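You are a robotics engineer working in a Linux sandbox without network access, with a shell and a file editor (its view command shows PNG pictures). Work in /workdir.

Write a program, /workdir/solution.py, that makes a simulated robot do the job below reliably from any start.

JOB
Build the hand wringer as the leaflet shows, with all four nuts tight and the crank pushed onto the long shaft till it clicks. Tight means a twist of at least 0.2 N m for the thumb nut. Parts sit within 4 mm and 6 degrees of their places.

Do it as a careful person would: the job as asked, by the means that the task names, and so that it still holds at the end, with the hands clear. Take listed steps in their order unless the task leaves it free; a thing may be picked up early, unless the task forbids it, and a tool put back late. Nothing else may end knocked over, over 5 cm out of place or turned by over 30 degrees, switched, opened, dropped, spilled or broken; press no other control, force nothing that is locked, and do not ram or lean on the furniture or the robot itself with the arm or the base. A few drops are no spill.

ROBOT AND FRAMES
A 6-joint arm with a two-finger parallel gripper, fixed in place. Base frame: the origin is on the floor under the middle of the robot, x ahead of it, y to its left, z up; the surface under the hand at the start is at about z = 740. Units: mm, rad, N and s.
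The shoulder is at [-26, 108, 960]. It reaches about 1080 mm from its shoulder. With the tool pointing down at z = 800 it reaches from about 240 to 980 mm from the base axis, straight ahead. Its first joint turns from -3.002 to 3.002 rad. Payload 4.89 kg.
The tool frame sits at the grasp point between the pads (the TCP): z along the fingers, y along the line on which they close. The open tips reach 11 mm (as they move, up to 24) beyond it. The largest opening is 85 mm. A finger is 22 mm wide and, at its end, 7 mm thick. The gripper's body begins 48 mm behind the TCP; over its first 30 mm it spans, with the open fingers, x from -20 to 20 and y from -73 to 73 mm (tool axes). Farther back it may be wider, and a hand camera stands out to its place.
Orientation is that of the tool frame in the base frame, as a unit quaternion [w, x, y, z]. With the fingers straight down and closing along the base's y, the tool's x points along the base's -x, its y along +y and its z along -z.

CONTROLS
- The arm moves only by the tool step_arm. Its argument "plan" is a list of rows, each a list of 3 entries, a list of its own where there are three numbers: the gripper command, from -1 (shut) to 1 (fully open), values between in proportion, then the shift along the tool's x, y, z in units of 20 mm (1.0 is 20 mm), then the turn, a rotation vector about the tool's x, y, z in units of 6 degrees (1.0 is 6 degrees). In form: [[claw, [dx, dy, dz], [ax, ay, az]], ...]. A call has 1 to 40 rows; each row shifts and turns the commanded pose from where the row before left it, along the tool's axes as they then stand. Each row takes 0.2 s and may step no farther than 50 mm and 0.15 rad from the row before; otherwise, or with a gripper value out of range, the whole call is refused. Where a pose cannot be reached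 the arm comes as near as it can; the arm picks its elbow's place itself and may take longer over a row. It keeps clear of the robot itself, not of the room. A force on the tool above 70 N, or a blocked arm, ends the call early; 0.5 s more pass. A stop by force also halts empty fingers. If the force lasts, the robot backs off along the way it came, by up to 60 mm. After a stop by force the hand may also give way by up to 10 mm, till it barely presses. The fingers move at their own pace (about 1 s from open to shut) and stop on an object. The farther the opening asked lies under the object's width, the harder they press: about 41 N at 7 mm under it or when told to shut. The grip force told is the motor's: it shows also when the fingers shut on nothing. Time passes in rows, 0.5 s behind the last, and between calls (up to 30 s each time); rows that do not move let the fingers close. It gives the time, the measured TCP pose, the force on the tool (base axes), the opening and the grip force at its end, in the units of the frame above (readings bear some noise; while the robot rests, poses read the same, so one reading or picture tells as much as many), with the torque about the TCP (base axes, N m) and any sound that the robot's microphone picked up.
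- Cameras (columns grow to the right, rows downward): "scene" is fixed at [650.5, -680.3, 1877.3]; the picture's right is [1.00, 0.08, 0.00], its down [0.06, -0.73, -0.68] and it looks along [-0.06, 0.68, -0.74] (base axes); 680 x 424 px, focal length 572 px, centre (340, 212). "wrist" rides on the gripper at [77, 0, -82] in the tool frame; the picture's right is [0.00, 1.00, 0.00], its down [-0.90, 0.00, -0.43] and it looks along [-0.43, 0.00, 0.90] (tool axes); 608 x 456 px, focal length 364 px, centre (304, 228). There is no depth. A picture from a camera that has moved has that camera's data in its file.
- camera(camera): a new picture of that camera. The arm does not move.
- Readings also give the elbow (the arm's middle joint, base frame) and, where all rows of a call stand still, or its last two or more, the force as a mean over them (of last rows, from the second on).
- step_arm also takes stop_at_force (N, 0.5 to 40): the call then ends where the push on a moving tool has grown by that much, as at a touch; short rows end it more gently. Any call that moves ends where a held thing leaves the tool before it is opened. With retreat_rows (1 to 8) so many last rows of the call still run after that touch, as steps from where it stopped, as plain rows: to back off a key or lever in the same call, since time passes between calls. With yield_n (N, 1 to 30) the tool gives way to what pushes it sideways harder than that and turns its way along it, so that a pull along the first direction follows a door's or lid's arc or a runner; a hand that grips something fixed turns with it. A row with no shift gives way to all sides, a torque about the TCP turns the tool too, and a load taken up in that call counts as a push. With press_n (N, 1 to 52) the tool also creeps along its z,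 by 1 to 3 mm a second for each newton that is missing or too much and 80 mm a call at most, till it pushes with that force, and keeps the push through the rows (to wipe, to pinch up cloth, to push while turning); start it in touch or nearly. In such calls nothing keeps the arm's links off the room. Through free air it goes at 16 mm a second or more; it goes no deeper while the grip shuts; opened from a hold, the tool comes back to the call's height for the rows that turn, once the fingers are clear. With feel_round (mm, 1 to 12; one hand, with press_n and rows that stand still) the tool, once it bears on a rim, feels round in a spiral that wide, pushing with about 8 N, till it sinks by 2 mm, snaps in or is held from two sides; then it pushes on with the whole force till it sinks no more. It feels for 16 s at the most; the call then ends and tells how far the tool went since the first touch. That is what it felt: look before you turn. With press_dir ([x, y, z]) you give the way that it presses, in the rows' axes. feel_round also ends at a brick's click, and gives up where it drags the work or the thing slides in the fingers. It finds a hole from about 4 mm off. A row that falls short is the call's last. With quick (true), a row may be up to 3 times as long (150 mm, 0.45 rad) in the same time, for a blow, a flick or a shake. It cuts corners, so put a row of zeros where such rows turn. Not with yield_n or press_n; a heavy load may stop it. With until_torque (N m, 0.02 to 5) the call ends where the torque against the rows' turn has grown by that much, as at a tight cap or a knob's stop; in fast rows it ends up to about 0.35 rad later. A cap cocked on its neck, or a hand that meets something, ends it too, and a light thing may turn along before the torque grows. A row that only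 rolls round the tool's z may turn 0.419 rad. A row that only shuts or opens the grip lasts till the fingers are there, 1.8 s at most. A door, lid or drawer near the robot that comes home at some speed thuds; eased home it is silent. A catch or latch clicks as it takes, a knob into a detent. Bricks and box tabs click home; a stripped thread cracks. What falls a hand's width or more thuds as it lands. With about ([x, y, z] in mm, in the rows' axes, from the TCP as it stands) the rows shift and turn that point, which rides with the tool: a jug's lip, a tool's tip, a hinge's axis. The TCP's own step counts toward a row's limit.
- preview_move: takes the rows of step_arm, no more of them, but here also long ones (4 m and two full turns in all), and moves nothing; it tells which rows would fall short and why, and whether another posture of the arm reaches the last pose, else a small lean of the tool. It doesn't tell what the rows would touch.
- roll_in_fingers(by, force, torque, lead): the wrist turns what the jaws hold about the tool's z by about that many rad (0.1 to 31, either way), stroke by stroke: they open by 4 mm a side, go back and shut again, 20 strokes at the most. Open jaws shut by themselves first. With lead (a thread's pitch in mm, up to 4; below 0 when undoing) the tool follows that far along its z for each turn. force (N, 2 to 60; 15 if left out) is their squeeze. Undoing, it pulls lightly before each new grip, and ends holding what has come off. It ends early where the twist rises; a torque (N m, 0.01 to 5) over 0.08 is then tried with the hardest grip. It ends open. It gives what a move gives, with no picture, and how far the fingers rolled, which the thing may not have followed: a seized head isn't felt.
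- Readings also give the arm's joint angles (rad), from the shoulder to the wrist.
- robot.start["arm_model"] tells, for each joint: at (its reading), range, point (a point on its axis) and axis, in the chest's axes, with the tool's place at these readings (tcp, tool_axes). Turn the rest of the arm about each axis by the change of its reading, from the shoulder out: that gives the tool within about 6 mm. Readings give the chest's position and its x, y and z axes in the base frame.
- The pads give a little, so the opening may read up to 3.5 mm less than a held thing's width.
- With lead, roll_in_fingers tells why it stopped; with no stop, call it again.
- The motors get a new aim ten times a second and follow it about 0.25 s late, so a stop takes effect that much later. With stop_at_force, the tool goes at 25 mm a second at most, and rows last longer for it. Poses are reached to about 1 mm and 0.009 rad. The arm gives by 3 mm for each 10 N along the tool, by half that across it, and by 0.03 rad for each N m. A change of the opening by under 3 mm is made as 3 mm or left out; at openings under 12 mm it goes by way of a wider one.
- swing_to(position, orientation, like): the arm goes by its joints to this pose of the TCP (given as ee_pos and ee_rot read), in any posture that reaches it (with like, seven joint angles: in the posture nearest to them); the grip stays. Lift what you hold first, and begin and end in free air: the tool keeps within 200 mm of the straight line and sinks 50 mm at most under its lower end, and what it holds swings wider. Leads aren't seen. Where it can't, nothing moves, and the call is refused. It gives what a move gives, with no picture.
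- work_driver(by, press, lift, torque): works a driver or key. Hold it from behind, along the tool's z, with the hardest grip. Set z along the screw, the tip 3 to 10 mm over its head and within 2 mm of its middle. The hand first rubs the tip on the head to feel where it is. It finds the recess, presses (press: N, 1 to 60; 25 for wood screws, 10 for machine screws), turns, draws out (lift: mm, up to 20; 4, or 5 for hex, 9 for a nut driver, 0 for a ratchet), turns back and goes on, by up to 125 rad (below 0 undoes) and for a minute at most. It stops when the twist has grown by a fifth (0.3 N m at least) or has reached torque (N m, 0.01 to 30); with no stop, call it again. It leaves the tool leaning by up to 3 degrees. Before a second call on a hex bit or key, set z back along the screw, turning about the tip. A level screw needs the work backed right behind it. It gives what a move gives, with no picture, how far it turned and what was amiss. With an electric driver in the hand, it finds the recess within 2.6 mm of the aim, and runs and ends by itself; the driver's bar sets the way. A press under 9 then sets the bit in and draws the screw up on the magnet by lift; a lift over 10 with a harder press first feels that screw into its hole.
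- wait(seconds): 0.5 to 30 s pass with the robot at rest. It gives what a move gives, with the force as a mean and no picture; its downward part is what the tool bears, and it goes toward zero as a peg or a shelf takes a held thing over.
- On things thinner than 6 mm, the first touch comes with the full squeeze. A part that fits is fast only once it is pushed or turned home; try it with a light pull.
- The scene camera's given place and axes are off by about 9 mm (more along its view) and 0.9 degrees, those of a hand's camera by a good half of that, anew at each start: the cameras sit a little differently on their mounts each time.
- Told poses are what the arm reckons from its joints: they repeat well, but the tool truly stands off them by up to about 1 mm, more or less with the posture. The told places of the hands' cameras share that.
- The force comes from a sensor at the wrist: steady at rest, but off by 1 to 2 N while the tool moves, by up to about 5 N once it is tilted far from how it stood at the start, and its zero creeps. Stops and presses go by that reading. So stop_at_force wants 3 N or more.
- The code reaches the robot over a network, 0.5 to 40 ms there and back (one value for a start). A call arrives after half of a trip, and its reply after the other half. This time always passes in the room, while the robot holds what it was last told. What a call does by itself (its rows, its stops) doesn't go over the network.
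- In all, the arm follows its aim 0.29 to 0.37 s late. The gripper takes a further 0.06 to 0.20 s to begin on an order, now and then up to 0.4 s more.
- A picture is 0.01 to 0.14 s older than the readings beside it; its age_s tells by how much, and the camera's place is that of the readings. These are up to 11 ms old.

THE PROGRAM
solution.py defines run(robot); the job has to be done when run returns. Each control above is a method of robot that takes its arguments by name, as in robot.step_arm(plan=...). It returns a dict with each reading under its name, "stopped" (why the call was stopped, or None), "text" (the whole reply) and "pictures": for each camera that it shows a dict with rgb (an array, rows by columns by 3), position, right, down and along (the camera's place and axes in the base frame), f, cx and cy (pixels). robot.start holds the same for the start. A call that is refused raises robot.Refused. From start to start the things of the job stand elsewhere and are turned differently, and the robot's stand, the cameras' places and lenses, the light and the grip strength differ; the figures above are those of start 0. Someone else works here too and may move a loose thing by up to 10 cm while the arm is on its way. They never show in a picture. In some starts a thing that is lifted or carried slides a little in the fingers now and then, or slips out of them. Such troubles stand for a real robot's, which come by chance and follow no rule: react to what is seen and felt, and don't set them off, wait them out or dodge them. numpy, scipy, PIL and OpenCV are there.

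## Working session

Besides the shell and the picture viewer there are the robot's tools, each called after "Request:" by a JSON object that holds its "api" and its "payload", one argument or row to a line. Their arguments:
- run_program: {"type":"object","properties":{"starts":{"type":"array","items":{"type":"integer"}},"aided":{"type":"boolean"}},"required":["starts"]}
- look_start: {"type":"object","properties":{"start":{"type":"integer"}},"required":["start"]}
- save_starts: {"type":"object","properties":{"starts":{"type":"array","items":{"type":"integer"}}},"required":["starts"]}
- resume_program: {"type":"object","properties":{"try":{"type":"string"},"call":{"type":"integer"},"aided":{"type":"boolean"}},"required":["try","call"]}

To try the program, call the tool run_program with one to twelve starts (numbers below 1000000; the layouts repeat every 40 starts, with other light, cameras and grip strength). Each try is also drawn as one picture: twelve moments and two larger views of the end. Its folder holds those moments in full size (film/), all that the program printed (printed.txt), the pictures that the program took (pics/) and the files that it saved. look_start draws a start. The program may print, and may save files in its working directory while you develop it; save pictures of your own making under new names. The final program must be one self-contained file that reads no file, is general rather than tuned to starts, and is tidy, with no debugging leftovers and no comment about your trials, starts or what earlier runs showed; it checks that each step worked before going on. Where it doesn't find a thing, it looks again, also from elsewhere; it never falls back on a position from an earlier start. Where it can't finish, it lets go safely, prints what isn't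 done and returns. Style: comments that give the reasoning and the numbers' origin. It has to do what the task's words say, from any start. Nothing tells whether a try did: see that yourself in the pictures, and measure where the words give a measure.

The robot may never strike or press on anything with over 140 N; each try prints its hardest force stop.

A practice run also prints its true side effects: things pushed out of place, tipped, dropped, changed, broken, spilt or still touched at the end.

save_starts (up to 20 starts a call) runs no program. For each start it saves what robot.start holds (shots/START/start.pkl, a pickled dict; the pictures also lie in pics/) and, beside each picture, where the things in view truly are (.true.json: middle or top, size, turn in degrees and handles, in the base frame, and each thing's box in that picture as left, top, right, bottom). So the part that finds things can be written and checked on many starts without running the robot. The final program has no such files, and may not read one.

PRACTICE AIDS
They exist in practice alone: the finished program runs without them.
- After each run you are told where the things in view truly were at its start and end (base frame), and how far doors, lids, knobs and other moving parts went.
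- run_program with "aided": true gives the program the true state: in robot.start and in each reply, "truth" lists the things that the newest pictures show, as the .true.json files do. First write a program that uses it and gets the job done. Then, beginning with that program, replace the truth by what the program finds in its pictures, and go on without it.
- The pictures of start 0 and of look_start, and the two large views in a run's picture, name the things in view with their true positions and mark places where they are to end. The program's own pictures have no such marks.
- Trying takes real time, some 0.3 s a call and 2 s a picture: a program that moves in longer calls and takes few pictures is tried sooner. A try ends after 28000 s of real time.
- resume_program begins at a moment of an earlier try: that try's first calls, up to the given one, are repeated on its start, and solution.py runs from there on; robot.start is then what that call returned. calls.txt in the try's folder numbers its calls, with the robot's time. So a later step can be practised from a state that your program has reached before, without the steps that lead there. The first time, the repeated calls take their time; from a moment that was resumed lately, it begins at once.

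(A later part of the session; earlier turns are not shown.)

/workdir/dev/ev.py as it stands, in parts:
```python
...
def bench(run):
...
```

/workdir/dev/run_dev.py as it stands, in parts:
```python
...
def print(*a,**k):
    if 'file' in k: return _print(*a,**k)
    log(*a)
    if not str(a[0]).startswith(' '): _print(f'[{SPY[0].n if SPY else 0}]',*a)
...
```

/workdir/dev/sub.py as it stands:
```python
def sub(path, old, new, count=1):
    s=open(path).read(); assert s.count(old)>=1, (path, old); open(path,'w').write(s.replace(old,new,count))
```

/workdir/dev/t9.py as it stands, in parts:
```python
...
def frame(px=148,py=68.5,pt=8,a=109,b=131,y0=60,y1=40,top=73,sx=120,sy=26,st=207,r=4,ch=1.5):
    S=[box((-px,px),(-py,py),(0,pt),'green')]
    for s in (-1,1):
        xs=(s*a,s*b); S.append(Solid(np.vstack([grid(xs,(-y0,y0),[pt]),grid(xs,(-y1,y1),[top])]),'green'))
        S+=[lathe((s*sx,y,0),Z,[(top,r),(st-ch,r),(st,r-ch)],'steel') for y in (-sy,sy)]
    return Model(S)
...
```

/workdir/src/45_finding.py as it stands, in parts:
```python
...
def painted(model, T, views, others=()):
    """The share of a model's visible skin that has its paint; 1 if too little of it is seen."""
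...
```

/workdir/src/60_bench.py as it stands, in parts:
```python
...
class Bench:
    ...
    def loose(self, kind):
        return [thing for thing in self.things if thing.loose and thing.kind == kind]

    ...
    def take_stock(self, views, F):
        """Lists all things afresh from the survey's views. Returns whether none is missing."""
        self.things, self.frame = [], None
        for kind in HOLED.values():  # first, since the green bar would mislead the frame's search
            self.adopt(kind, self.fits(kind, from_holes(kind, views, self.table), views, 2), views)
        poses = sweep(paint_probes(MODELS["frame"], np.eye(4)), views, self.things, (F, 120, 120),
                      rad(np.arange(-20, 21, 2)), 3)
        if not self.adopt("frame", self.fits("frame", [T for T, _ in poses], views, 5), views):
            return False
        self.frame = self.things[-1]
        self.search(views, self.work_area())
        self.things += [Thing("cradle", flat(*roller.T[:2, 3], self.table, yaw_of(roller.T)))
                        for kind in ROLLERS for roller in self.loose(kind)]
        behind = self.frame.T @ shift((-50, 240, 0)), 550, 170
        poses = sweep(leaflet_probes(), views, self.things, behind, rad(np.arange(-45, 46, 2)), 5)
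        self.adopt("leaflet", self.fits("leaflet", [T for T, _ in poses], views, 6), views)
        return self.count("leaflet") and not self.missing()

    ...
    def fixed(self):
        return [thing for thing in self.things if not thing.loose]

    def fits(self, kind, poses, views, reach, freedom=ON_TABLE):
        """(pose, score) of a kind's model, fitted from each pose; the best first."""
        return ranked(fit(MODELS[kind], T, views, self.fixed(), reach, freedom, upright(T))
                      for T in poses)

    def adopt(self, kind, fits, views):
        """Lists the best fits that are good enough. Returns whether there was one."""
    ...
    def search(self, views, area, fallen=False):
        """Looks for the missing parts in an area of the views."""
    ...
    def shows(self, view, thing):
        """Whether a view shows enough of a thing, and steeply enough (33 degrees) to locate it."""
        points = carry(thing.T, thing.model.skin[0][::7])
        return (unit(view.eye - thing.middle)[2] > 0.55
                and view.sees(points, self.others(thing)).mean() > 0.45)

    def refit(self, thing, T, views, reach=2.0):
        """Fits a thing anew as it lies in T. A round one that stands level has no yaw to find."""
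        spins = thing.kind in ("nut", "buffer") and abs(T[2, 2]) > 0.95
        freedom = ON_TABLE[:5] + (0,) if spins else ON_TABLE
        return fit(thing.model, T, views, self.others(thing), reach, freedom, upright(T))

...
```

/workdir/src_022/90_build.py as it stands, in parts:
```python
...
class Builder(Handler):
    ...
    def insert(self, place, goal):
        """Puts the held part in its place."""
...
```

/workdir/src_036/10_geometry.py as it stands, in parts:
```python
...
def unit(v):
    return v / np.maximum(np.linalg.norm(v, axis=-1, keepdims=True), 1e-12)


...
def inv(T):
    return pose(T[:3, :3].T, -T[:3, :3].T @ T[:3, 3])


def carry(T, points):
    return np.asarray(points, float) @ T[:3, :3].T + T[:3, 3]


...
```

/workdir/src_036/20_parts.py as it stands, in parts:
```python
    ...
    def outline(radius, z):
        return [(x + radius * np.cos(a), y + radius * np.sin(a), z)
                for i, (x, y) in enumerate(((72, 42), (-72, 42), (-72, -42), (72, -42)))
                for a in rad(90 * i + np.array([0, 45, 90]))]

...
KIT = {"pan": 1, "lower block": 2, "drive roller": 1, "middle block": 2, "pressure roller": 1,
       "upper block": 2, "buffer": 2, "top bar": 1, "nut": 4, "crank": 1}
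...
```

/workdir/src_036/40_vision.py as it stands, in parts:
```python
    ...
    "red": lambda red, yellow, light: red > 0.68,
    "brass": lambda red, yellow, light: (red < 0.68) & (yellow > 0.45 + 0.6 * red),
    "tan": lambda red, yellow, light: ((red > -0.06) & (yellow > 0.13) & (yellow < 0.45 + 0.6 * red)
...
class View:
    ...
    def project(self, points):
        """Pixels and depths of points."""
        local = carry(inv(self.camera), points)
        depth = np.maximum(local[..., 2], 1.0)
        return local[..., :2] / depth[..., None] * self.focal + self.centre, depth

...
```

```bash
cd /workdir && cat src/45_finding.py && cat build.sh && cat dev/ev.py
```

```text
# --------------------------------------------------------------------------------------------
# Finding things
# --------------------------------------------------------------------------------------------

def calibrate(views, mount):
    """Sets the camera's mount so that all views see each hole in one place.

    Returns the table's height and the misfit that is left, which is infinite if too few holes
    were seen twice. The priors are the task's figures: some 6 mm and 0.6 degrees.
    """
    marks = [(n, kind, pixel) for n, view in enumerate(views) for kind, pixel in view.marks]
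    if len(marks) < 20:
        return TABLE_Z, np.inf
    number, kinds = np.array([m[0] for m in marks]), np.array([m[1] for m in marks])
    rays = np.array([np.r_[(pixel - views[n].centre) / views[n].focal, 1] for n, _, pixel in marks])
    told = np.array([view.told for view in views])[number]
    heights = np.array([HEIGHT[kind] for kind in kinds])
    spread = np.array([6, 6, 6, 0.012, 0.012, 0.012, 1.0])

    def places(p):
        cameras = told @ shift(p[:3]) @ turn(p[3:6])
        sights = np.einsum("nij,nj->ni", cameras[:, :3, :3], rays)
        ranges = (TABLE_Z + p[6] + heights - cameras[:, 2, 3]) / np.minimum(sights[:, 2], -0.1)
        return cameras[:, :2, 3] + sights[:, :2] * ranges[:, None], ranges

    p = np.zeros(7)
    for gate in (35.0, 15.0, 6.0, 3.0):
        points, ranges = places(p)
        apart = np.linalg.norm(points[:, None] - points, axis=2)
        apart[(kinds[:, None] != kinds) | (number[:, None] == number)] = np.inf
        pairs = np.array([(i, j) for i, j in zip(*np.nonzero(np.triu(apart < gate)))
                          if apart[i, j] == apart[i, number == number[j]].min()
                          == apart[j, number == number[i]].min()])
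        if len(pairs) < 25:
            return TABLE_Z, np.inf
        # Half a pixel in each view, and the arm's own error, which differs with the posture.
        noise = np.hypot(np.hypot(*ranges[pairs].T) / 700, 0.4)[:, None]

        def misfit(scaled):
            points = places(scaled * spread)[0]
            return np.r_[((points[pairs[:, 0]] - points[pairs[:, 1]]) / noise).ravel(), scaled]

        result = least_squares(misfit, p / spread, loss="soft_l1", f_scale=1.0)
        p = result.x * spread
    mount.error = shift(p[:3]) @ turn(p[3:6])
    return TABLE_Z + p[6], np.sqrt(np.mean(result.fun ** 2))


class Contour:
    """The edges of a model that one view should show, and the edges that it does show near them."""

    def __init__(self, model, T, view, others, reach):
        place, direction, first, second, weight, paint = model.edges
        eye = carry(inv(T), view.eye)
        sight = unit(eye - place)
        a, b = (first * sight).sum(1), (second * sight).sum(1)
        crease = (a > 0.1) & (b > 0.1) & ((first * second).sum(1) < 0.85)
        keep = np.where(paint == "hole", a > 0.25, (a * b < 0) | crease)
        keep &= abs((direction * sight).sum(1)) < 0.95
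        keep[keep] = view.sees(carry(T, place[keep]), others)
        keep[keep] = ~model.hides(place[keep], eye)
        self.view, self.place = view, place[keep]
        self.weight = (weight * np.where(crease & (paint != "hole"), 0.5, 1.0))[keep]
        if not keep.any():
            return
        self.pixels, depth = view.project(carry(T, self.place))
        along = unit(view.project(carry(T, self.place + 0.1 * direction[keep]))[0] - self.pixels)
        self.normal = along[:, ::-1] * (1, -1)
        self.scale = view.focal / depth  # pixels for a millimetre
        span = min(2.2 * reach * self.scale.max() + 4, 70)
        steps = np.arange(-span, span, 0.5)
        across = self.pixels[:, None] + self.normal[:, None] * steps[:, None]
        profile = sum(sample(view.tones, across + side * along[:, None]) for side in (-1, 0, 1)) / 3
        rise = np.linalg.norm(profile[:, 2:] - profile[:, :-2], axis=2)
        free = sample(view.free, across) > 0.99
        before, at, after = rise[:, :-2], rise[:, 1:-1], rise[:, 2:]
        peak = (at >= before) & (at > after) & free[:, 4:] & free[:, :-4]
        # Grain gives steps of up to 0.02; from 0.15 on, an edge is beyond doubt.
        self.strength = np.clip((at - 0.02) / 0.13, 0, 1) * peak
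        bend = np.minimum(before - 2 * at + after, -1e-6)
        self.offset = steps[2:-2] + 0.25 * (before - after) / bend  # the top of a parabola
        best = np.argsort(-self.strength / (1 + abs(steps[2:-2]) / span), axis=1)[:, :6]
        self.strength, self.offset = (np.take_along_axis(values, best, 1)
                                      for values in (self.strength, self.offset))

    def moved(self, T):
        """How far each sample has gone along its normal, in pixels, with the model at T."""
        return ((self.view.project(carry(T, self.place))[0] - self.pixels) * self.normal).sum(1)

    def pull(self, T, reach):
        """Each sample's way to the edges within about reach (mm), and how sure that is."""
        way = self.offset - self.moved(T)[:, None]
        width = np.hypot(reach * self.scale, 0.8)[:, None]
        weights = self.strength * np.exp(-0.5 * (way / width) ** 2)
        total = weights.sum(1) + 1e-9
        return (weights * way).sum(1) / total, total / (total + 0.15)

    def slopes(self, T):
        """Pixels along the normals for a small shift and turn of the model in its own axes."""
        seen = inv(self.view.camera) @ T
        local = carry(seen, self.place)
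        gradient = np.c_[self.normal, -(self.normal * local[:, :2]).sum(1) / local[:, 2]]
        gradient = (gradient * self.view.focal / local[:, 2:]) @ seen[:3, :3]
        return np.c_[gradient, np.cross(self.place, gradient)]


# How freely a fit may shift and turn a thing (mm and rad).
ON_TABLE, ANYHOW = (10, 10, 0, 0, 0, 0.2), (10, 10, 10, 0.2, 0.2, 0.2)


def fit(model, T, views, others=(), reach=3.0, freedom=ON_TABLE, axes=np.eye(4)):
    """Pulls a model onto the edges in the views. Returns its pose and the share of edges found.

    freedom holds the spread to expect along and about the axes (a pose in the model's frame).
    """
    R, origin = axes[:3, :3], axes[:3, 3]
    basis = np.block([[R, np.cross(origin, R.T).T], [np.zeros((3, 3)), R]]) * np.array(freedom)
    state = np.zeros(6)
    for stage in (reach, reach / 3, 0.25):
        contours = [Contour(model, T, view, others, stage) for view in views]
        contours = [contour for contour in contours if len(contour.place)]
        if not contours:
            return T, 0.0
        for width in stage * np.array([1, 1, 0.8, 0.6, 0.45, 0.35]):
            matrix, vector = np.eye(6), -state
            for contour in contours:
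                way, sure = contour.pull(T, width)
                slopes = contour.slopes(T) @ basis
                # Neighbouring samples err alike, so each counts as if it were 2 pixels off.
                weighted = slopes.T * sure * contour.weight / 4
                matrix, vector = matrix + weighted @ slopes, vector + weighted @ way
            step = np.linalg.solve(matrix, vector)
            state, move = state + step, basis @ step
            T = T @ shift(move[:3]) @ turn(move[3:])
    found = sum(contour.pull(T, 0.25)[1] @ contour.weight for contour in contours)
    return T, found / (sum(contour.weight.sum() for contour in contours) + 3)


def ranked(fits):
    return sorted(fits, key=lambda found: -found[1])


def best_of(fits):
    return ranked(fits)[0]


def painted(model, T, views, others=()):
    """The share of a model's visible skin that has its paint; 1 if too little of it is seen."""
    points, normals, paints = (values[::1 + len(model.skin[0]) // 1200] for values in model.skin)
    right = seen = 0
    for view in views:
        eye = carry(inv(T), view.eye)
        # The white sides turn as grey as the table, so only faces that look up count.
        keep = ((normals * unit(eye - points)).sum(1) > 0.25) & (normals @ T[2, :3] > 0.3)
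        keep &= np.isin(paints, list(PAINTS))
        keep[keep] = view.sees(carry(T, points[keep]), others)
        keep[keep] = ~model.hides(points[keep], eye)
        for paint in set(paints[keep]):
            pixels = view.project(carry(T, points[keep & (paints == paint)]))[0]
            right, seen = right + sample(view.mask(paint), pixels).sum(), seen + len(pixels)
    return right / seen if seen >= 8 else 1.0


def spots_off(points, distance):
    """Spots at a distance from the points as seen from above, and the nearest point's index."""
    lo, hi = points.min(0) - distance - 3, points.max(0) + distance + 3
    spots = grid(np.arange(lo[0], hi[0], 3), np.arange(lo[1], hi[1], 3))
    apart, nearest = cKDTree(points[:, :2]).query(spots)
    keep = abs(apart - distance) < 1.5
    return spots[keep], nearest[keep]


def some_probes(spots, paints, weight):
    """Probes (point, paint, weight) at up to 90 of the spots, which share the weight."""
    chosen = np.random.default_rng(0).permutation(len(spots))[:90]
    return [(spots[i], paints[i], weight / len(chosen)) for i in chosen]


def paint_probes(model, rest):
    """Where a model in this resting pose has its paints, and 9 mm around it where it has not."""
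    points, normals, paints = model.skin
    points = carry(rest, points)
    top = (normals @ rest[2, :3] > 0.5) & np.isin(paints, list(PAINTS) + ["line"])
    around = spots_off(points, 9)[0]
    distance, nearest = cKDTree(points[top, :2]).query(around)
    around, nearest = around[distance < 16], nearest[distance < 16]
    return (some_probes(points[top], paints[top], 1)
            + some_probes(np.c_[around, points[top][nearest, 2]], paints[top][nearest], -0.7))


def outline_probes(model, rest):
    """The model's outline from above, and the calm 14 mm off it. These need no colour, which is
    of little use where a grey part lies in shade."""
    place, _, first, second, _, _ = model.edges
    outline = carry(rest, place[(first @ rest[2, :3] > 0.05) != (second @ rest[2, :3] > 0.05)])
    calm, nearest = spots_off(outline, 14)
    return (some_probes(outline, ["line"] * len(outline), 1)
            + some_probes(np.c_[calm, outline[nearest, 2]], ["line"] * len(calm), -0.7))


def leaflet_probes():
    """The frames of the leaflet's panels, and the calm just outside the card."""
    along, slants = np.arange(-195, 196, 15), np.arange(19, 272, 22)
    lines = np.vstack([grid(along, PANEL_ROWS), grid(PANEL_COLUMNS, slants)])
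    calm = np.vstack([grid(along, [-16]), grid((-230, 230), slants)])
    return [(X * x + LEAFLET_UP * slant, "line", weight / len(spots))
            for spots, weight in ((lines, 1), (calm, -0.5)) for x, slant in spots]


def sweep(probes, views, known, area, yaws, count, cell=5.0):
    """Tries the probes at each place and yaw in an area; returns the best poses with their scores.

    The area is a pose on the table with half the length and half the width of a rectangle.
    """
    origin, spans = area[0], (np.array(area[1:]) / cell).astype(int)
    margin = int(max(np.hypot(*point[:2]) for point, _, _ in probes) / cell) + 2
    xs, ys = (np.arange(-span - margin, span + margin + 1) * cell for span in spans)
    floor = carry(origin, grid(xs, ys, [0]))
    layers, frees = {}, [view.free.copy() for view in views]
    for view, free in zip(views, frees):  # what is already explained does not count
        for thing in known:
            free[cv2.dilate(np.uint8(view.outline(thing.model, thing.T)), np.ones((5, 5))) > 0] = 0

    def layer(paint, height):
        """How much of the paint the views show at this height, as a map."""
        key = paint, round(height / 6) * 6
        if key not in layers:
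            total, seen = 0, 0.3
            for view, free in zip(views, frees):
                pixels = view.project(floor + Z * key[1])[0]
                counts = sample(free, pixels)
                total, seen = total + counts * sample(view.mask(paint), pixels), seen + counts
            layers[key] = (total / seen).reshape(len(xs), len(ys))
        return layers[key]

    length, width = 2 * spans + 1
    scores = np.zeros((len(yaws), length, width), np.float32)
    for score, yaw in zip(scores, yaws):
        rotation = turn(Z * yaw)[:2, :2]
        for point, paint, weight in probes:
            i, j = np.round(rotation @ point[:2] / cell).astype(int) + margin
            score += np.float32(weight) * layer(paint, point[2])[i:i + length, j:j + width]
    best = []
    for _ in range(count):
        k, i, j = np.unravel_index(scores.argmax(), scores.shape)
        best.append((origin @ flat(xs[i + margin], ys[j + margin], 0, yaws[k]), scores[k, i, j]))
        near, alike = int(30 / cell), np.cos(yaws - yaws[k]) > np.cos(rad(25))
        scores[alike, max(i - near, 0):i + near + 1, max(j - near, 0):j + near + 1] = -1
    return best


def from_holes(kind, views, table):
    """Poses that would explain the holes that the views show in parts of this kind."""
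    spots = []
    for view in views:
        for pixel in [pixel for name, pixel in view.marks if name == kind]:
            spot = view.on_level(pixel, table + HEIGHT[kind])
            if all(np.linalg.norm(spot - other) > 3 for other in spots):
                spots.append(spot)
    if kind in ("nut", "buffer"):
        return [flat(x, y, table, 0) for x, y, _ in spots]
    poses = []
    for a, b in itertools.combinations(spots, 2):
        if abs(np.linalg.norm(b - a) - 2 * STUD_Y) < 3:
            pair = flat(*(a + b)[:2] / 2, table, np.arctan2(*(b - a)[1::-1]))
            poses += [pair] if kind in BLOCKS else [pair @ flat(0, s * STUD_X, 0, np.pi / 2)
                                                    for s in (-1, 1)]
    return poses
#!/bin/bash
cd /workdir; python - "$@" <<'PY'
import glob,sys
parts=[open(f).read().strip('\n') for f in sorted(glob.glob('src/*.py'))+sys.argv[1:]]
open('solution.py','w').write('\n\n\n'.join(parts)+'\n')
PY
python -m py_compile solution.py && wc -l solution.py
"""survey on all saved tries, against the truth"""
from rv import *
import os
RUNS=[r for r in sorted(os.listdir('/workdir/runs')) if r[:3] in ('010','022','023','026','028','035','036','037','038','039','040','041','042')]
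def bench(run):
    s=int(run.split('start')[1]); d=pickle.load(open(f'/workdir/layouts/t{s%40}.pkl','rb'))
    lens=d['lens']; mount=Mount(); vs=[]
    for f in sorted(glob.glob(f'/workdir/runs/{run}/pics/*wrist.png'))[:9]:
        j=json.load(open(f[:-4]+'.json')); j['rgb']=cv2.imread(f)[...,::-1].copy()
        v=View(j,mount); v.tool=v.told@inv(lens); v.opening=85; vs.append(v)
    b=Bench.__new__(Bench); b.held=None; b.table,mis=calibrate(vs,mount)
    F=[T for k,T,l in d['things'] if k=='frame'][0]
    return b,vs,flat(*F[:2,3],b.table,yaw_of(F)),d,mis
def error(t,d):
    T=min((T for k,T,l in d['things'] if k==t.kind),key=lambda T:np.linalg.norm(T[:2,3]-t.T[:2,3]))
    a=(np.degrees(yaw_of(t.T)-yaw_of(T))+90)%180-90
    return np.linalg.norm(T[:2,3]-t.T[:2,3]),0 if t.kind in('nut','buffer') else abs(a)
if __name__=='__main__':
  for run in RUNS[int(sys.argv[1])::2]:
    t=time.process_time(); b,vs,F,d,mis=bench(run); ok=b.take_stock(vs,F)
    E=[(t.kind,*error(t,d)) for t in b.things if t.loose and t.kind!='crank']
    print(run,round(mis,2),bool(ok),b.missing(),[(k,round(e,1),round(a,1)) for k,e,a in E if e>3 or a>1.6],round(time.process_time()-t),flush=True)
```

```bash
cd /workdir && python - <<'E'
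import sys; sys.path.insert(0,'dev')
from sub import sub
sub('src/40_vision.py','''"brass": lambda red, yellow, light: (red < 0.68) & (yellow > 0.45 + 0.6 * red),''','''"brass": lambda red, yellow, light: (red > -0.2) & (red < 0.68) & (yellow > 0.45 + 0.6 * red),''')
sub('src/60_bench.py','''        self.adopt("leaflet", self.fits("leaflet", [T for T, _ in poses], views, 6), views)
''','''        for T, _ in poses:  # in the sweep's order: the edges alone fit as well one panel aside
            self.adopt("leaflet", self.fits("leaflet", [T], views, 6), views)
''')
E
cat dev/t63.py; cat dev/rv.py; cat dev/t61.py
```

```text
from ev import *
out=[]
for run in RUNS[int(sys.argv[1])::2]:
    b,vs,F,d,mis=bench(run); ok=b.take_stock(vs,F)
    L=[t for t in b.things if t.kind=='leaflet']; G=[T for k,T,l in d['things'] if k=='leaflet']
    f=lambda T:(np.round((inv(F)@T)[:2,3]).tolist(),round(np.degrees(yaw_of(inv(F)@T))))
    sc=View(loadpics(run,'scene')[0]); im=sc.rgb.copy()
    if L:
        P=carry(L[0].T,[X*x+LEAFLET_UP*h for x,h in ((-210,0),(210,0),(210,305),(-210,305))]); px=sc.project(P)[0]
        cv2.polylines(im,[px.astype(np.int32)],True,(255,0,255),1); c=px.mean(0).astype(int)
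    else: c=np.array([340,212])
    im=np.pad(im,((110,110),(110,110),(0,0)))[c[1]:c[1]+220,c[0]:c[0]+220]
    out.append((run,im,[(t.kind,t.T) for t in b.things]))
    print(run,L and f(L[0].T),G and f(G[0]),flush=True)
pickle.dump(out,open(f'/tmp/l{sys.argv[1]}.pkl','wb'))
"""views of a run that was made with the tidy build"""
from lib import *
from mont import loadpics
LENS=pose(np.c_[(0,1,0),(-0.9,0,-0.43),(-0.43,0,0.9)],(77,0,-82))
def run_views(run,start=None):
    lens=pickle.load(open('/workdir/layouts/t0.pkl','rb'))['lens']
    mount=Mount(); vs=[]
    for p in loadpics(run):
        v=View(p,mount); v.tool=v.told@inv(lens); v.opening=85; v.name=p['file'][-13:-10]; vs.append(v)
    return vs,mount
"""each kind struck off and searched again; then one part too many is searched, which must not be found"""
from ev import *
import lib
for run in RUNS[int(sys.argv[1])::2][-int(sys.argv[2]):]:
    b,vs,F,d,mis=bench(run); ok=b.take_stock(vs,F); t=time.process_time()
    E=[(t.kind,*error(t,d)) for t in b.things if t.loose and t.kind!='crank']
    line=f"{run} {bool(ok)} {[(k,round(float(e),1),round(float(a),1)) for k,e,a in E if e>3 or a>1.6]}"
    for kind in KIT:
        if not b.loose(kind) or b.missing(): continue
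        th=b.loose(kind)[0]; old=list(b.things); b.things.remove(th); area=(flat(*th.middle[:2],b.table,0),220,220)
        views=sorted(vs,key=lambda v:-float(b.shows(v,th))-unit(v.eye-th.middle)[2])[:3]
        b.search(views,area,fallen=True); new=[x for x in b.things if x not in old]
        if len(new)!=1 or np.linalg.norm(new[0].middle-th.middle)>3: line+=f' MISS {kind} {[(np.round(x.middle-th.middle),round(float(x.T[2,2]),2)) for x in new]}'
        b.things=list(old); KIT[kind]+=1; b.search(views,(b.frame.T,400,260),fallen=True); KIT[kind]-=1
        line+=''.join(f' FALSE {kind} {np.round(carry(inv(b.frame.T),x.middle))}' for x in b.things if x not in old); b.things=old
    print(line,round(time.process_time()-t),flush=True)
```

```bash
cd /workdir/dev && export OMP_NUM_THREADS=1 OPENBLAS_NUM_THREADS=1 && (python t63.py 0 > /tmp/a0.txt 2>&1 & python t63.py 1 > /tmp/a1.txt 2>&1; wait); cat /tmp/a0.txt /tmp/a1.txt | sort
```

```text
010_start0 ([-302.0, 196.0], -10) ([-305.0, 195.0], -10)
010_start12 ([-295.0, 225.0], 5) ([-299.0, 227.0], 6)
010_start13 ([-296.0, 204.0], -16) ([-295.0, 208.0], -17)
010_start16 ([-224.0, 199.0], -13) ([-223.0, 198.0], -12)
010_start26 ([-247.0, 197.0], -9) ([-241.0, 200.0], -11)
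010_start29 ([-204.0, 217.0], 5) ([-196.0, 229.0], 5)
010_start3 ([-280.0, 225.0], 10) ([-273.0, 229.0], 9)
010_start30 ([-319.0, 178.0], -15) ([-318.0, 183.0], -15)
010_start34 ([-304.0, 212.0], -9) ([-303.0, 215.0], -9)
010_start37 [] ([-262.0, 213.0], 2)
010_start4 ([-189.0, 245.0], 1) ([-179.0, 261.0], -1)
010_start6 ([-336.0, 214.0], -2) ([-336.0, 224.0], -4)
022_start1 ([-245.0, 187.0], -3) ([-234.0, 193.0], -4)
022_start2 ([-281.0, 182.0], 5) ([-282.0, 186.0], 5)
022_start3 ([-278.0, 223.0], 9) ([-273.0, 229.0], 9)
022_start7 ([-332.0, 196.0], -1) ([-330.0, 206.0], -2)
023_start45 ([-205.0, 179.0], -3) ([-199.0, 180.0], -3)
023_start53 ([-296.0, 204.0], -16) ([-295.0, 208.0], -17)
023_start56 ([-231.0, 200.0], -12) ([-223.0, 198.0], -12)
023_start57 ([-231.0, 200.0], 4) ([-233.0, 203.0], 4)
023_start58 ([-230.0, 237.0], -4) ([-225.0, 235.0], -4)
023_start61 ([-258.0, 218.0], -2) ([-250.0, 221.0], -3)
023_start62 ([-228.0, 215.0], -12) ([-226.0, 220.0], -12)
023_start66 ([-251.0, 195.0], -10) ([-241.0, 200.0], -11)
023_start69 ([-202.0, 215.0], 5) ([-196.0, 229.0], 5)
023_start70 ([-318.0, 179.0], -15) ([-318.0, 183.0], -15)
023_start76 ([-253.0, 243.0], -2) ([-247.0, 255.0], -4)
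023_start77 ([-264.0, 211.0], 2) ([-262.0, 213.0], 2)
026_start101 ([-250.0, 219.0], -3) ([-250.0, 221.0], -3)
026_start109 ([-202.0, 217.0], 5) ([-196.0, 229.0], 5)
026_start110 ([-328.0, 181.0], -16) ([-318.0, 183.0], -15)
026_start116 ([-255.0, 240.0], -2) ([-247.0, 255.0], -4)
026_start52 ([-302.0, 225.0], 5) ([-299.0, 227.0], 6)
026_start93 ([-297.0, 205.0], -17) ([-295.0, 208.0], -17)
026_start96 ([-230.0, 200.0], -12) ([-223.0, 198.0], -12)
026_start98 ([-230.0, 237.0], -4) ([-225.0, 235.0], -4)
028_start121 ([-247.0, 186.0], -4) ([-234.0, 193.0], -4)
028_start124 ([-187.0, 253.0], 1) ([-179.0, 261.0], -1)
028_start127 ([-332.0, 195.0], 0) ([-330.0, 206.0], -2)
028_start130 ([-309.0, 231.0], -6) ([-314.0, 242.0], -7)
028_start133 ([-295.0, 205.0], -17) ([-295.0, 208.0], -17)
028_start136 ([-233.0, 200.0], -12) ([-223.0, 198.0], -12)
035_start140 ([-334.0, 215.0], -3) ([-336.0, 221.0], -4)
035_start141 ([-257.0, 220.0], -3) ([-250.0, 221.0], -3)
035_start142 ([-230.0, 215.0], -12) ([-226.0, 220.0], -12)
035_start143 ([-279.0, 239.0], 7) ([-280.0, 237.0], 8)
035_start144 ([-251.0, 233.0], 3) ([-254.0, 237.0], 3)
035_start145 ([-280.0, 190.0], -2) ([-275.0, 195.0], -3)
035_start146 ([-251.0, 197.0], -10) ([-241.0, 200.0], -11)
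035_start147 ([-328.0, 180.0], 4) ([-327.0, 184.0], 4)
036_start148 ([-225.0, 212.0], -2) ([-214.0, 217.0], -2)
036_start149 ([-202.0, 218.0], 5) ([-196.0, 229.0], 5)
036_start150 ([-319.0, 178.0], -15) ([-318.0, 183.0], -15)
036_start151 ([-268.0, 203.0], 15) ([-274.0, 203.0], 16)
036_start152 ([-344.0, 187.0], -4) ([-335.0, 194.0], -5)
036_start153 ([-229.0, 204.0], -3) ([-227.0, 207.0], -3)
036_start154 ([-310.0, 209.0], -10) ([-303.0, 215.0], -9)
036_start155 ([-254.0, 202.0], 14) ([-250.0, 206.0], 13)
036_start156 ([-253.0, 241.0], -2) ([-247.0, 255.0], -4)
036_start157 ([-261.0, 212.0], 2) ([-262.0, 213.0], 2)
```

```bash
cd /workdir/dev && export OMP_NUM_THREADS=1 OPENBLAS_NUM_THREADS=1 && (timeout 560 python t61.py 0 5 > /tmp/a0.txt 2>&1 & timeout 560 python t61.py 1 5 > /tmp/a1.txt 2>&1; wait); cat /tmp/a0.txt /tmp/a1.txt | sort
```

```text
036_start148 True [] 34
036_start149 True [] 33
036_start150 True [] 33
036_start151 True [] FALSE nut [ 399. -215.   13.] 32
036_start152 True [] 32
036_start153 True [] 31
036_start154 True [] 33
036_start155 True [] 32
036_start156 True [] 31
036_start157 True [] 32
```

```bash
cd /workdir && cat src/00_head.py src/70_holds.py src/80_choose.py
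```

```text
"""Builds the hand wringer in the order of its leaflet.

The hand camera surveys the table and calibrates its own mount on the holes of the parts. Every
part is found by fitting a model of it to the pictures, looked at again just before it is taken,
measured in the fingers, put in its place with guarded moves and checked there. A model of the
arm and of all things on the table keeps every move clear.

Units are mm, rad and N. A pose is a 4 x 4 matrix, in the base frame unless said otherwise.
"""
import contextlib
import copy
import itertools
from functools import cached_property, lru_cache

import cv2
import numpy as np
from scipy.optimize import least_squares
from scipy.spatial import ConvexHull, Delaunay, cKDTree
from scipy.spatial.transform import Rotation

TABLE_Z = 740.0  # as the task gives it; the calibration refines it


class Trouble(Exception):
    """A step did not go as planned. The caller may look again and retry."""


class Slip(Trouble):
    """The held part has left the fingers."""
# --------------------------------------------------------------------------------------------
# Ways to hold the parts, and their places
# --------------------------------------------------------------------------------------------

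PINCH = 6.0  # the pads bear on a part about this far behind their tips
LENGTH = {**dict.fromkeys(BLOCKS, 72.0), "buffer": 22.0, "nut": 25.5}  # along the part's x
# Leaning outwards gains some 4 mm of reach for each degree.
LEANS = rad([0] + [sign * angle for angle in (6, 12, 18, 24, 30, 40, 50, 60) for sign in (1, -1)])


class Hold:
    """The tool's pose in a part's frame, for a grip at a spot; the pads close along across."""

    margin = 1.5  # the gap that the hand keeps to other things

    def __init__(self, spot, across, width, lean=0.0, ground=0.0, cost=0.0, spare=16.0, down=-Z):
        """ground: what lies under the pads, as a height against down. spare: extra opening."""
        rotation = np.c_[np.cross(across, down), across, down] @ turn(Y * lean)[:3, :3]
        # The lowest corner of the 22 mm wide pads stays 2.5 mm off the ground.
        lowest = -down @ spot - PINCH * np.cos(lean) - 11 * abs(np.sin(lean))
        spot = spot - down * max(ground + 2.5 - lowest, 0)
        self.T = pose(rotation, spot - rotation[:, 2] * (tip_reach(width) - PINCH))
        self.width, self.opening = width, min(width + spare, FULL_OPENING)
        self.lean, self.across, self.cost = lean, across, cost + abs(lean)

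    def tips(self, T):
        """The height of the pads' lowest corner, with the part at T."""
        half = self.opening / 2 + 7
        corners = grid((-11, 11), (-half, half), [tip_reach(self.width)])
        return carry(T @ self.T, corners)[:, 2].min()


def wall_holds(lean, side):
    """Yields (a turn of the pan, a hold) by a wall: in its middle or off it, and square or aslant,
    where the pads tip the pan up and turn it as they shut."""
    for wall, along, tip, skew in itertools.product(
            (48.5 * Y, -48.5 * Y, 78.5 * X, -78.5 * X), (0, 25, -25, 50, -50), rad([0, 8, 16]),
            rad([0, 12, -12, 24, -24])):
        edge, short = np.cross(Z, unit(wall)), abs(unit(wall)[0])
        spot, cost = wall + along * edge, 0.2 * short + abs(along) / 50 + 3 * tip + 4 * abs(skew)
        if not (short and abs(along) > 25):
            yield (shift(spot) @ turn(Z * skew) @ turn(edge * tip) @ shift(-spot),
                   Hold(spot + 14 * Z, side * abs(unit(wall)), PAN_WALL, lean, 3.5, cost,
                        spare=20 + 20 * abs(skew)))


def holds_on(kind):
    """Yields (a turn of the part, a hold on the part so turned)."""
    same = np.eye(4)
    for lean in LEANS:
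        if kind in ("nut", "buffer"):
            # A high grip passes over the frame's plate where a part lies close to it.
            for ground, spare, cost in ((0, 16, 0), (0, 8, 0.15), (PLATE_TOP, 10, 0.5)):
                hold = Hold(Z * 10, Y, LENGTH[kind], lean, ground, cost, spare)
                if ground and abs(lean) > rad(13):
                    continue
                for yaw in np.arange(0, 2 * np.pi, rad(15)):
                    yield turn(Z * yaw), hold
        if kind == "upper block":  # by its pin, which leaves the hand any yaw and the arm higher
            for yaw in np.arange(0, 2 * np.pi, rad(30)):
                yield same, Hold(Z * (HEIGHT[kind] + 8), carry(turn(Z * yaw), X), 7.0, lean,
                                 HEIGHT[kind], cost=1.0)
        for side in (1, -1):
            if kind in BLOCKS:
                for z, cost in ((max(HEIGHT[kind] - 16, 10.5), 0), (HEIGHT[kind] - 1, 0.25)):
                    # A leaning hand grips off the middle, so that its palm stays between the studs.
                    along = -side * np.clip(75 * np.tan(lean), -14, 14)
                    for spare, tight in ((16, 0), (7, 0.1)):
                        yield same, Hold(X * along + Z * z, side * Y, 20, lean, cost=cost + tight,
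                                         spare=spare)
                    # By an end; also askew, where the pads turn the block square as they shut.
                    for along, skew in itertools.product((-27, 27), rad([0, 12, -12, 24, -24])):
                        yield (shift(X * along) @ turn(Z * skew) @ shift(-X * along),
                               Hold(X * along + Z * z, side * Y, 20, lean, spare=9 + 40 * abs(skew),
                                    cost=cost + 0.4 + 4 * abs(skew)))
                    yield same, Hold(Z * z, side * X, LENGTH[kind], lean, cost=cost + 0.2)
            elif kind in ROLLERS:
                # Off the middle towards the camera's end, so that the camera sees that end.
                for roll in rad([0, 10, -10, 20, -20]):
                    yield turn(X * roll), Hold(-side * 14 * X - 6 * Z, side * Y, 44, lean, -22,
                                               abs(roll), spare=14)
            elif kind == "top bar":
                for along, cost in ((32, 0), (0, 0.3), (-32, 0.6), (60, 0.7), (-60, 0.9)):
                    yield same, Hold(-side * along * X + 8.5 * Z, side * Y, 30.5, lean, cost=cost)
            elif kind == "pan":
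                yield from wall_holds(lean, side)
            elif kind == "crank":  # it may lie on either side; by the hub, or by the arm's middle
                for way in (1, -1):
                    for spot, across, width, cost in ((X * 5.5, Z, 21.6, 0),
                                                      ((23.75, 0, -33), X, CRANK_PLATE, 0.2)):
                        yield same, Hold(np.array(spot), way * across, width, lean, -10.8, cost,
                                         spare=12, down=side * Y)


def turning_holds(kind, before, after):
    """Yields the holds in which a part can be turned about its x from one tilt to another: the
    hand leans one way as it takes the part, and the other way as it sets it down."""
    asides = LEANS[abs(LEANS) + abs(before - after) / 2 < rad(60)]
    offsets = grid(np.arange(-8, 8.5, 0.5), [0], np.arange(0, -15, -0.5))
    depth = np.minimum(PINCH + offsets[:, 2], 11 - abs(offsets[:, 0]))  # of the grip in the pads
    for aside, side in itertools.product(asides, (1, -1)):
        down = carry(turn(-X * ((before + after) / 2 + aside)), -Z)
        hold = Hold(Z * (HEIGHT[kind] / 2 + 2), side * X, LENGTH[kind], ground=-99, spare=12,
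                    down=down)
        # The leaning pads have to give way to the table, yet cover the part's middle, or it squirts
        # out. To allow that, their corner may land 2 mm ahead of the part when it is set down.
        corners = offsets[:, None] + grid((-11, 11), [0], [tip_reach(hold.width)])
        first, then = (carry(lying(kind, tilt) @ hold.T, corners)[..., 2].min(1)
                       for tilt in (before, after))
        merit = (np.minimum(depth, 4) + 0.3 * np.minimum(then, 2)
                 - 0.01 * np.linalg.norm(offsets, axis=1))
        hold.T = hold.T @ shift(offsets[np.where((first > 1.5) & (then > -2), merit, -99).argmax()])
        yield hold


def chance_holds(thing, count=6000):
    """Yields holds picked at random on a small part: on any two opposite faces, anywhere on them
    and at any lean. Some of them may reach into a corner where the usual ones do not."""
    kind, generator = thing.kind, np.random.default_rng(0)
    half = np.array([LENGTH[kind], 20 if kind in BLOCKS else LENGTH[kind], HEIGHT[kind]]) / 2
    for _ in range(count):
        k = generator.integers(3)
        across = np.eye(3)[k] * generator.choice((-1, 1))
        # The pads reach 6 mm beyond the spot and 11 mm to its sides, so a spot on the edge will do.
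        spot = generator.uniform(-half, half) * (1 - abs(across))
        if kind not in BLOCKS:  # what is round is held across any diameter, and through its axis
            across = carry(turn(Z * generator.uniform(0, np.pi)), across)
            spot = Z * spot[2] + np.cross(across, Z) * generator.uniform(-2, 2)
        sink = np.cross(across, np.cross(across, thing.T[2, :3]))
        if np.linalg.norm(sink) < np.cos(rad(40)):
            continue
        hold = Hold(spot + Z * half[2], across, 2 * half[k], generator.normal(0, 0.5), -99,
                    spare=generator.uniform(6, 14), down=unit(sink))
        hold.margin = -1.5  # as a last resort the fingers may brush past; their way in is felt
        on_pin = kind == "upper block" and k == 2 and abs(inv(hold.T)[0, 3]) < 17
        if not on_pin:
            yield hold


def workable_holds(kind):
    """The holds that the open hand gets to without running into the part itself. The pan is so
    light that a brush pushes it away unfelt, so its walls get 2 mm of room."""
    model, margin = (MODELS["open pan"], 2) if kind == "pan" else (MODELS[kind], -0.5)
    skin = cKDTree(model.skin[0])

    def clearance(T, opening):
        centres, radii = np.hsplit(hand_spheres(round(opening)), [3])
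        return (skin.query(carry(T, centres), distance_upper_bound=50)[0] - radii[:, 0]).min()

    return [(turned, hold) for turned, hold in holds_on(kind)
            if all(clearance(turned @ back(hold.T, d), hold.opening) > margin for d in (0, 15, 35))]


HOLDS = {kind: workable_holds(kind) for kind in KIT}


class Place:
    """Where a part belongs and how it gets there, in the frame's axes."""

    def __init__(self, name, kind, x=0.0, y=0.0):
        self.name, self.kind = name, kind
        self.thing, self.done = None, False  # the part that was put in; whether it was seen to sit
        self.T = flat(x, y, LEVEL[kind], np.pi / 2 if kind in BLOCKS else 0)
        self.axis = X if kind == "crank" else Z  # heights over the seat count along it
        # The heights at which the part may catch, and where its way in begins: clear of the studs,
        # but for the pan, which goes in between them, and the crank, which has to leave the shaft's
        # end in view.
        tips, shoulder = STUD_TOP - LEVEL[kind], SHOULDER - LEVEL[kind]
        self.ledges = {"pan": [], "buffer": [PIN_HEIGHT], "nut": [tips], "crank": [BORE_DEPTH],
                       **dict.fromkeys(ROLLERS, [])}.get(kind, [tips, shoulder])
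        self.above = {"pan": 75, "crank": BORE_DEPTH + 25,
                      **dict.fromkeys(ROLLERS, tips + 22)}.get(kind, tips + 16)
        # How far a nut has been screwed down, and the hand's yaw in which the pads lie flat on it.
        self.turned, self.flats = 0.0, None

    def poses(self, F):
        """All the poses in the base frame that come to the same."""
        steps = {"drive roller": 1, "nut": 12, "crank": 36}.get(self.kind, 2)
        first = turn(Z * np.pi / 2 * (self.kind == "buffer"))  # the pads go between the studs
        return [F @ self.T @ first @ turn(self.axis * 2 * np.pi * i / steps) for i in range(steps)]

    def suits(self, hold):
        """Whether the part can be put in with this hold at all."""
        if self.kind in BLOCKS:  # only a nearly upright hand over the middle fits between the studs
            palm = carry(hold.T, -Z * 63)
            return abs(hold.lean) < rad(13) and hold.width == 20 and abs(palm[0]) < 4
        if self.kind == "pan":  # the odder holds only serve to fetch it from afar
            return hold.cost - abs(hold.lean) < 0.8
        if self.kind == "crank":  # by the hub, with the camera on the handle's side
            return hold.T[0, 0] > 0.9 and hold.across[0] == 0
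        return self.kind not in ("buffer", "nut") or abs(hold.lean) < rad(21)


def leaflet_order():
    """Steps 2 to 10 of the leaflet; step 1 is the frame, which stands ready."""
    def pair(kind):
        return [Place(f"left {kind}", kind, -STUD_X), Place(f"right {kind}", kind, STUD_X)]

    # The nuts go on crosswise, so that the bar comes down level.
    nuts = [Place(f"{row} {side} nut", "nut", x * STUD_X, y * STUD_Y) for row, side, x, y in (
        ("back", "left", -1, 1), ("front", "right", 1, -1), ("back", "right", 1, 1),
        ("front", "left", -1, -1))]
    return [Place("drip pan", "pan"), *pair("lower block"), Place("drive roller", "drive roller"),
            *pair("middle block"), Place("pressure roller", "pressure roller"),
            *pair("upper block"), *pair("buffer"), Place("top bar", "top bar"), *nuts,
            Place("crank", "crank", SHAFT_END - BORE_DEPTH)]
# --------------------------------------------------------------------------------------------
# Choosing a hold
# --------------------------------------------------------------------------------------------

STAND_OFF = 75.0  # from this far back the camera sees a whole block past the fingers
STUD_ROOM = 78.0  # the studs pass beside the fingers up to here behind the TCP


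class Planner(Bench):
    def __init__(self, robot):
        super().__init__(robot)
        self.places = leaflet_order()
        self.failed = []  # the tool's poses in grips that did not work

    def can_take(self, room, T, hold):
        """Whether the hand gets to this grip on a part at T, and away with the part."""
        grip = T @ hold.T
        if self.arm.kinematics.joints(grip) is None or any(
                np.all(np.less(gap(grip, failed), (3, 0.1))) for failed in self.failed):
            return False
        opened, shut = room.using(hold.opening), room.using(hold.width)
        return (all(opened.is_clear(back(grip, d), hold.margin + d / 12)
                    for d in (0, 15, 35, STAND_OFF))
                and all(shut.is_clear(up(grip, d), hold.margin) for d in (0, 15, LIFT)))

    def axis_of(self, place):
        return self.frame.T[:3, :3] @ place.axis

    def lowest(self, place, tool):
        """How far above its seat a part is let go."""
        if place.kind in BLOCKS:  # lower down, the studs would meet the hand
            return max(self.table + STUD_TOP - STUD_ROOM - tool[2, 3], 0.0)
        # A nut finds its thread best by itself, and so does the pan its place between the ribs.
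        return {"nut": THREAD + 4.5, "pan": RIB_HEIGHT}.get(place.kind, 0.0)

    def way_out(self, place, tool):
        """Where the hand goes from a part that it has put in."""
        return back(tool, 40) if place.kind == "crank" else up(tool, place.above + 5)

    def can_put(self, room, place, tool, leeway=0.0):
        """Whether the hand gets in to this pose, in which the part is seated, and out again."""
        # The blocks' guide is the studs themselves; the hand passes them by a millimetre or two.
        need = (-2 if place.kind in BLOCKS else 2.5) - leeway
        return (all(room.is_clear(up(tool, h, self.axis_of(place)), need, leeway / 40)
                    for h in np.linspace(self.lowest(place, tool), place.above, 5))
                and room.is_clear(self.way_out(place, tool), 5 - leeway, leeway / 40))

    def goal_for(self, room, place, hold):
        """The pose of the place that the hand best reaches with this hold, or None."""
        if not place.suits(hold):
            return None
        room = room.using(hold.width + 8)
        goals = [goal for goal in place.poses(self.frame.T)
                 if self.can_put(room, place, goal @ hold.T)]

        def cost(goal):  # the wrist little turned; the crank's arm hanging as low as may be
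            return 0.1 * abs(self.arm.kinematics.joints(goal @ hold.T, 0.2)[5]) - goal[2, 2]

        return min(goals, key=cost, default=None)

    def options(self, things):
        """(thing, its pose, hold) for all holds in reach: upright ones first, and those that
        turn the wrist least."""
        kinematics, options = self.arm.kinematics, []
        for thing in things:
            for turned, hold in [] if thing.tumbled else HOLDS[thing.kind]:
                q = kinematics.joints(thing.T @ turned @ hold.T)
                if q is not None:
                    options.append((hold.cost + 0.03 * abs(q[5]), (thing, thing.T @ turned, hold)))
        return [option for _, option in sorted(options, key=lambda option: option[0])]

    def plan(self, place):
        """(thing, its pose, hold, goal) to bring a part straight to a place, or None."""
        room = lru_cache(maxsize=None)(self.room)
        goal = lru_cache(maxsize=None)(lambda thing, hold: self.goal_for(room(thing), place, hold))
        for thing, T, hold in self.options(self.loose(place.kind)):
            if (place.suits(hold) and self.can_take(room(thing), T, hold)
                    and goal(thing, hold) is not None):
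                return thing, T, hold, goal(thing, hold)
        return None

    def stack_before(self, place):
        """The parts that are still to go in ahead of a place, as they will sit."""
        return [Thing(other.kind, self.frame.T @ other.T)
                for other in self.places[:self.places.index(place)] if other.thing is None]

    def stranded(self):
        """Yields (thing, place) for the parts that the growing stack would put out of reach."""
        for kind, place in {place.kind: place for place in self.places}.items():
            room = Room(self.arm.kinematics, self.fixed() + self.stack_before(place), self.table)
            for thing in self.loose(kind):
                if not any(self.can_take(room, T, hold) for _, T, hold in self.options([thing])):
                    yield thing, place

    def plan_move(self, thing, place):
        """(thing, its pose, hold, spot) to move a part to where the hold that its place needs
        gets at it, or None."""
        room = self.room(thing)
        later = Room(self.arm.kinematics, self.others(thing) + self.stack_before(place), self.table)
        fits = lru_cache(maxsize=None)(lambda hold: self.goal_for(later, place, hold) is not None)
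        wanted = sorted(((turned, hold) for turned, hold in HOLDS[thing.kind]
                         if hold.cost < 0.6 and fits(hold)), key=lambda pair: pair[1].cost)
        handy = lru_cache(maxsize=None)(lambda i: any(
            self.can_take(later, spots[i] @ turned, hold) for turned, hold in wanted[:24]))
        spots = list(self.free_spots(later, thing.kind, thing.T)) if wanted else []
        takeable = (option for option in self.options([thing]) if self.can_take(room, *option[1:]))
        for _, T, hold in itertools.islice(takeable, 12):
            for i, spot in enumerate(spots):
                if self.can_take(room, spot, hold) and handy(i):
                    return thing, T, hold, spot
        return None

    def plan_righting(self, thing):
        """(thing, its pose, hold, spot) to turn a tumbled part a quarter towards upright, or else
        to bring it as it lies to where there is room for that; or None."""
        kind, room, tilt = thing.kind, self.room(thing), np.arccos(np.clip(thing.T[2, 2], -1, 1))

        def better(tilt):
            return np.pi / 2 if tilt > rad(135) else 0

        # What lies upside down may be tipped over to either side, and a nut to any side.
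        yaws = np.arange(0, 2 * np.pi, rad(20 if kind == "nut" else 180)) if better(tilt) else [0]
        poses = [thing.T @ turn(Z * yaw) for yaw in yaws]
        for after in (better(tilt), tilt):
            # Where the part is not yet upright, the two plainest holds are to do the next turn.
            following = list(turning_holds(kind, after, better(after)))[:2]
            for hold in turning_holds(kind, tilt, after):
                T = next((T for T in poses if self.can_take(room, T, hold)), None)
                if T is None:
                    continue
                for spot in self.free_spots(room, kind, T @ turn(X * (after - tilt))):
                    if self.can_take(room, spot, hold) and (
                            not after or any(self.can_take(room, spot, h) for h in following)):
                        return thing, T, hold, spot
        return None

    def plan_rescue(self, thing):
        """(thing, its pose, hold, spot) to bring a small part to a free spot as it lies, in any
        hold at all; or None."""
        room = self.room(thing)

        def works(T, hold):
            return hold.tips(T) > self.table + 1.5 and self.can_take(room, T, hold)

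        def merit(hold):  # room for the hand, and a grip near the part's middle
            pads = carry(hold.T, Z * (tip_reach(hold.width) - PINCH))
            return (room.using(hold.opening).clearance(thing.T @ hold.T, enough=5)
                    - 0.2 * np.linalg.norm(pads - thing.model.middle))

        holds = list(itertools.islice((h for h in chance_holds(thing) if works(thing.T, h)), 100))
        spots = list(itertools.islice(self.free_spots(room, thing.kind, thing.T), 150))
        return next(((thing, thing.T, hold, spot) for hold in sorted(holds, key=merit, reverse=True)
                     for spot in spots if works(spot, hold)), None)

    def free_spots(self, room, kind, T):
        """Yields poses on the table for a part that lies about as in T: first those that are
        roomy, well in reach, far from the table's edge and near."""
        def spare(points, limit):
            return np.minimum(*(tree.query(points, distance_upper_bound=limit)[0]
                                for tree in (room.tree, self.off_table))).clip(0, limit)

        model, resting = MODELS[kind], levelled(kind, T)
        spots = carry(self.frame.T, grid(np.arange(-550, 551, 25), np.arange(-250, 251, 25), [0]))
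        out = np.linalg.norm((spots - self.arm.kinematics.base)[:, :2], axis=1)
        way = sum(np.linalg.norm(spots - end[:3, 3], axis=1) for end in (T, self.frame.T))
        cost = (np.maximum(abs(out - 650) - 150, 0) / 2
                + np.maximum(150 - self.inland(spots), 0) / 3
                + way / 12 - spare(spots + Z * 10, model.size + 60))
        resting[:3, 3] -= (*carry(resting, model.middle)[:2],
                           carry(resting, model.corners)[:, 2].min())
        for i in np.argsort(cost)[:160:2]:
            for yaw in sorted(rad(np.arange(-150, 181, 30)), key=abs):
                spot = flat(*spots[i], yaw) @ resting
                if spare(carry(spot, model.skin[0][::5]), 21).min() > 20:
                    yield spot
```

```bash
cd /workdir/dev && export OMP_NUM_THREADS=1 OPENBLAS_NUM_THREADS=1 && cat > t64.py <<'E'
from ev import *
run='036_start151'
b,vs,F,d,mis=bench(run); ok=b.take_stock(vs,F)
for t in b.things: print(t.kind,np.round(carry(inv(b.frame.T),t.middle)))
th=b.loose('nut')[0]
views=sorted(vs,key=lambda v:-float(b.shows(v,th))-unit(v.eye-th.middle)[2])[:3]
old=list(b.things); KIT['nut']+=1; b.search(views,(b.frame.T,400,260),fallen=True)
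x=[x for x in b.things if x not in old][0]
print(x.T.round(2), b.refit(x,x.T,views)[1], painted(x.model,x.T,views,b.fixed()))
ims=[]
for v in views:
    im=v.rgb.copy(); o=v.outline(x.model,x.T); p=v.project(x.middle)[0].astype(int); print(p)
    im2=im.copy(); c,_=cv2.findContours(np.uint8(o),cv2.RETR_EXTERNAL,cv2.CHAIN_APPROX_NONE); cv2.drawContours(im2,c,-1,(255,0,255),1)
    ims.append(im2)
cv2.imwrite('/workdir/view/x.png',np.hstack(ims)[...,::-1])
E
python t64.py
```

```text
lower block [-227. -232.    9.]
lower block [ -68. -227.    9.]
middle block [  87. -174.   22.]
middle block [ 26. 140.  22.]
upper block [ -96. -146.   14.]
upper block [ 171. -145.   14.]
buffer [270.  26.  10.]
buffer [  25. -229.   10.]
top bar [-225.  -48.    6.]
nut [  17. -134.    8.]
nut [ 245. -130.    8.]
nut [444.  17.   8.]
nut [ 349. -204.    8.]
frame [  0.  -0. 104.]
drive roller [-320.  -72.   28.]
pressure roller [-402.  -61.   28.]
crank [361. -88.  11.]
pan [240. 135.  13.]
cradle [-320.  -59.    8.]
cradle [-402.  -61.    8.]
leaflet [-291.  284.  133.]
[[  0.72   0.    -0.69 761.11]
 [ -0.69   0.    -0.72  55.3 ]
 [ -0.     1.     0.   752.52]
 [  0.     0.     0.     1.  ]] 0.6843478637044664 1.0
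[-55 101]
[ 72 358]
[304 510]
```

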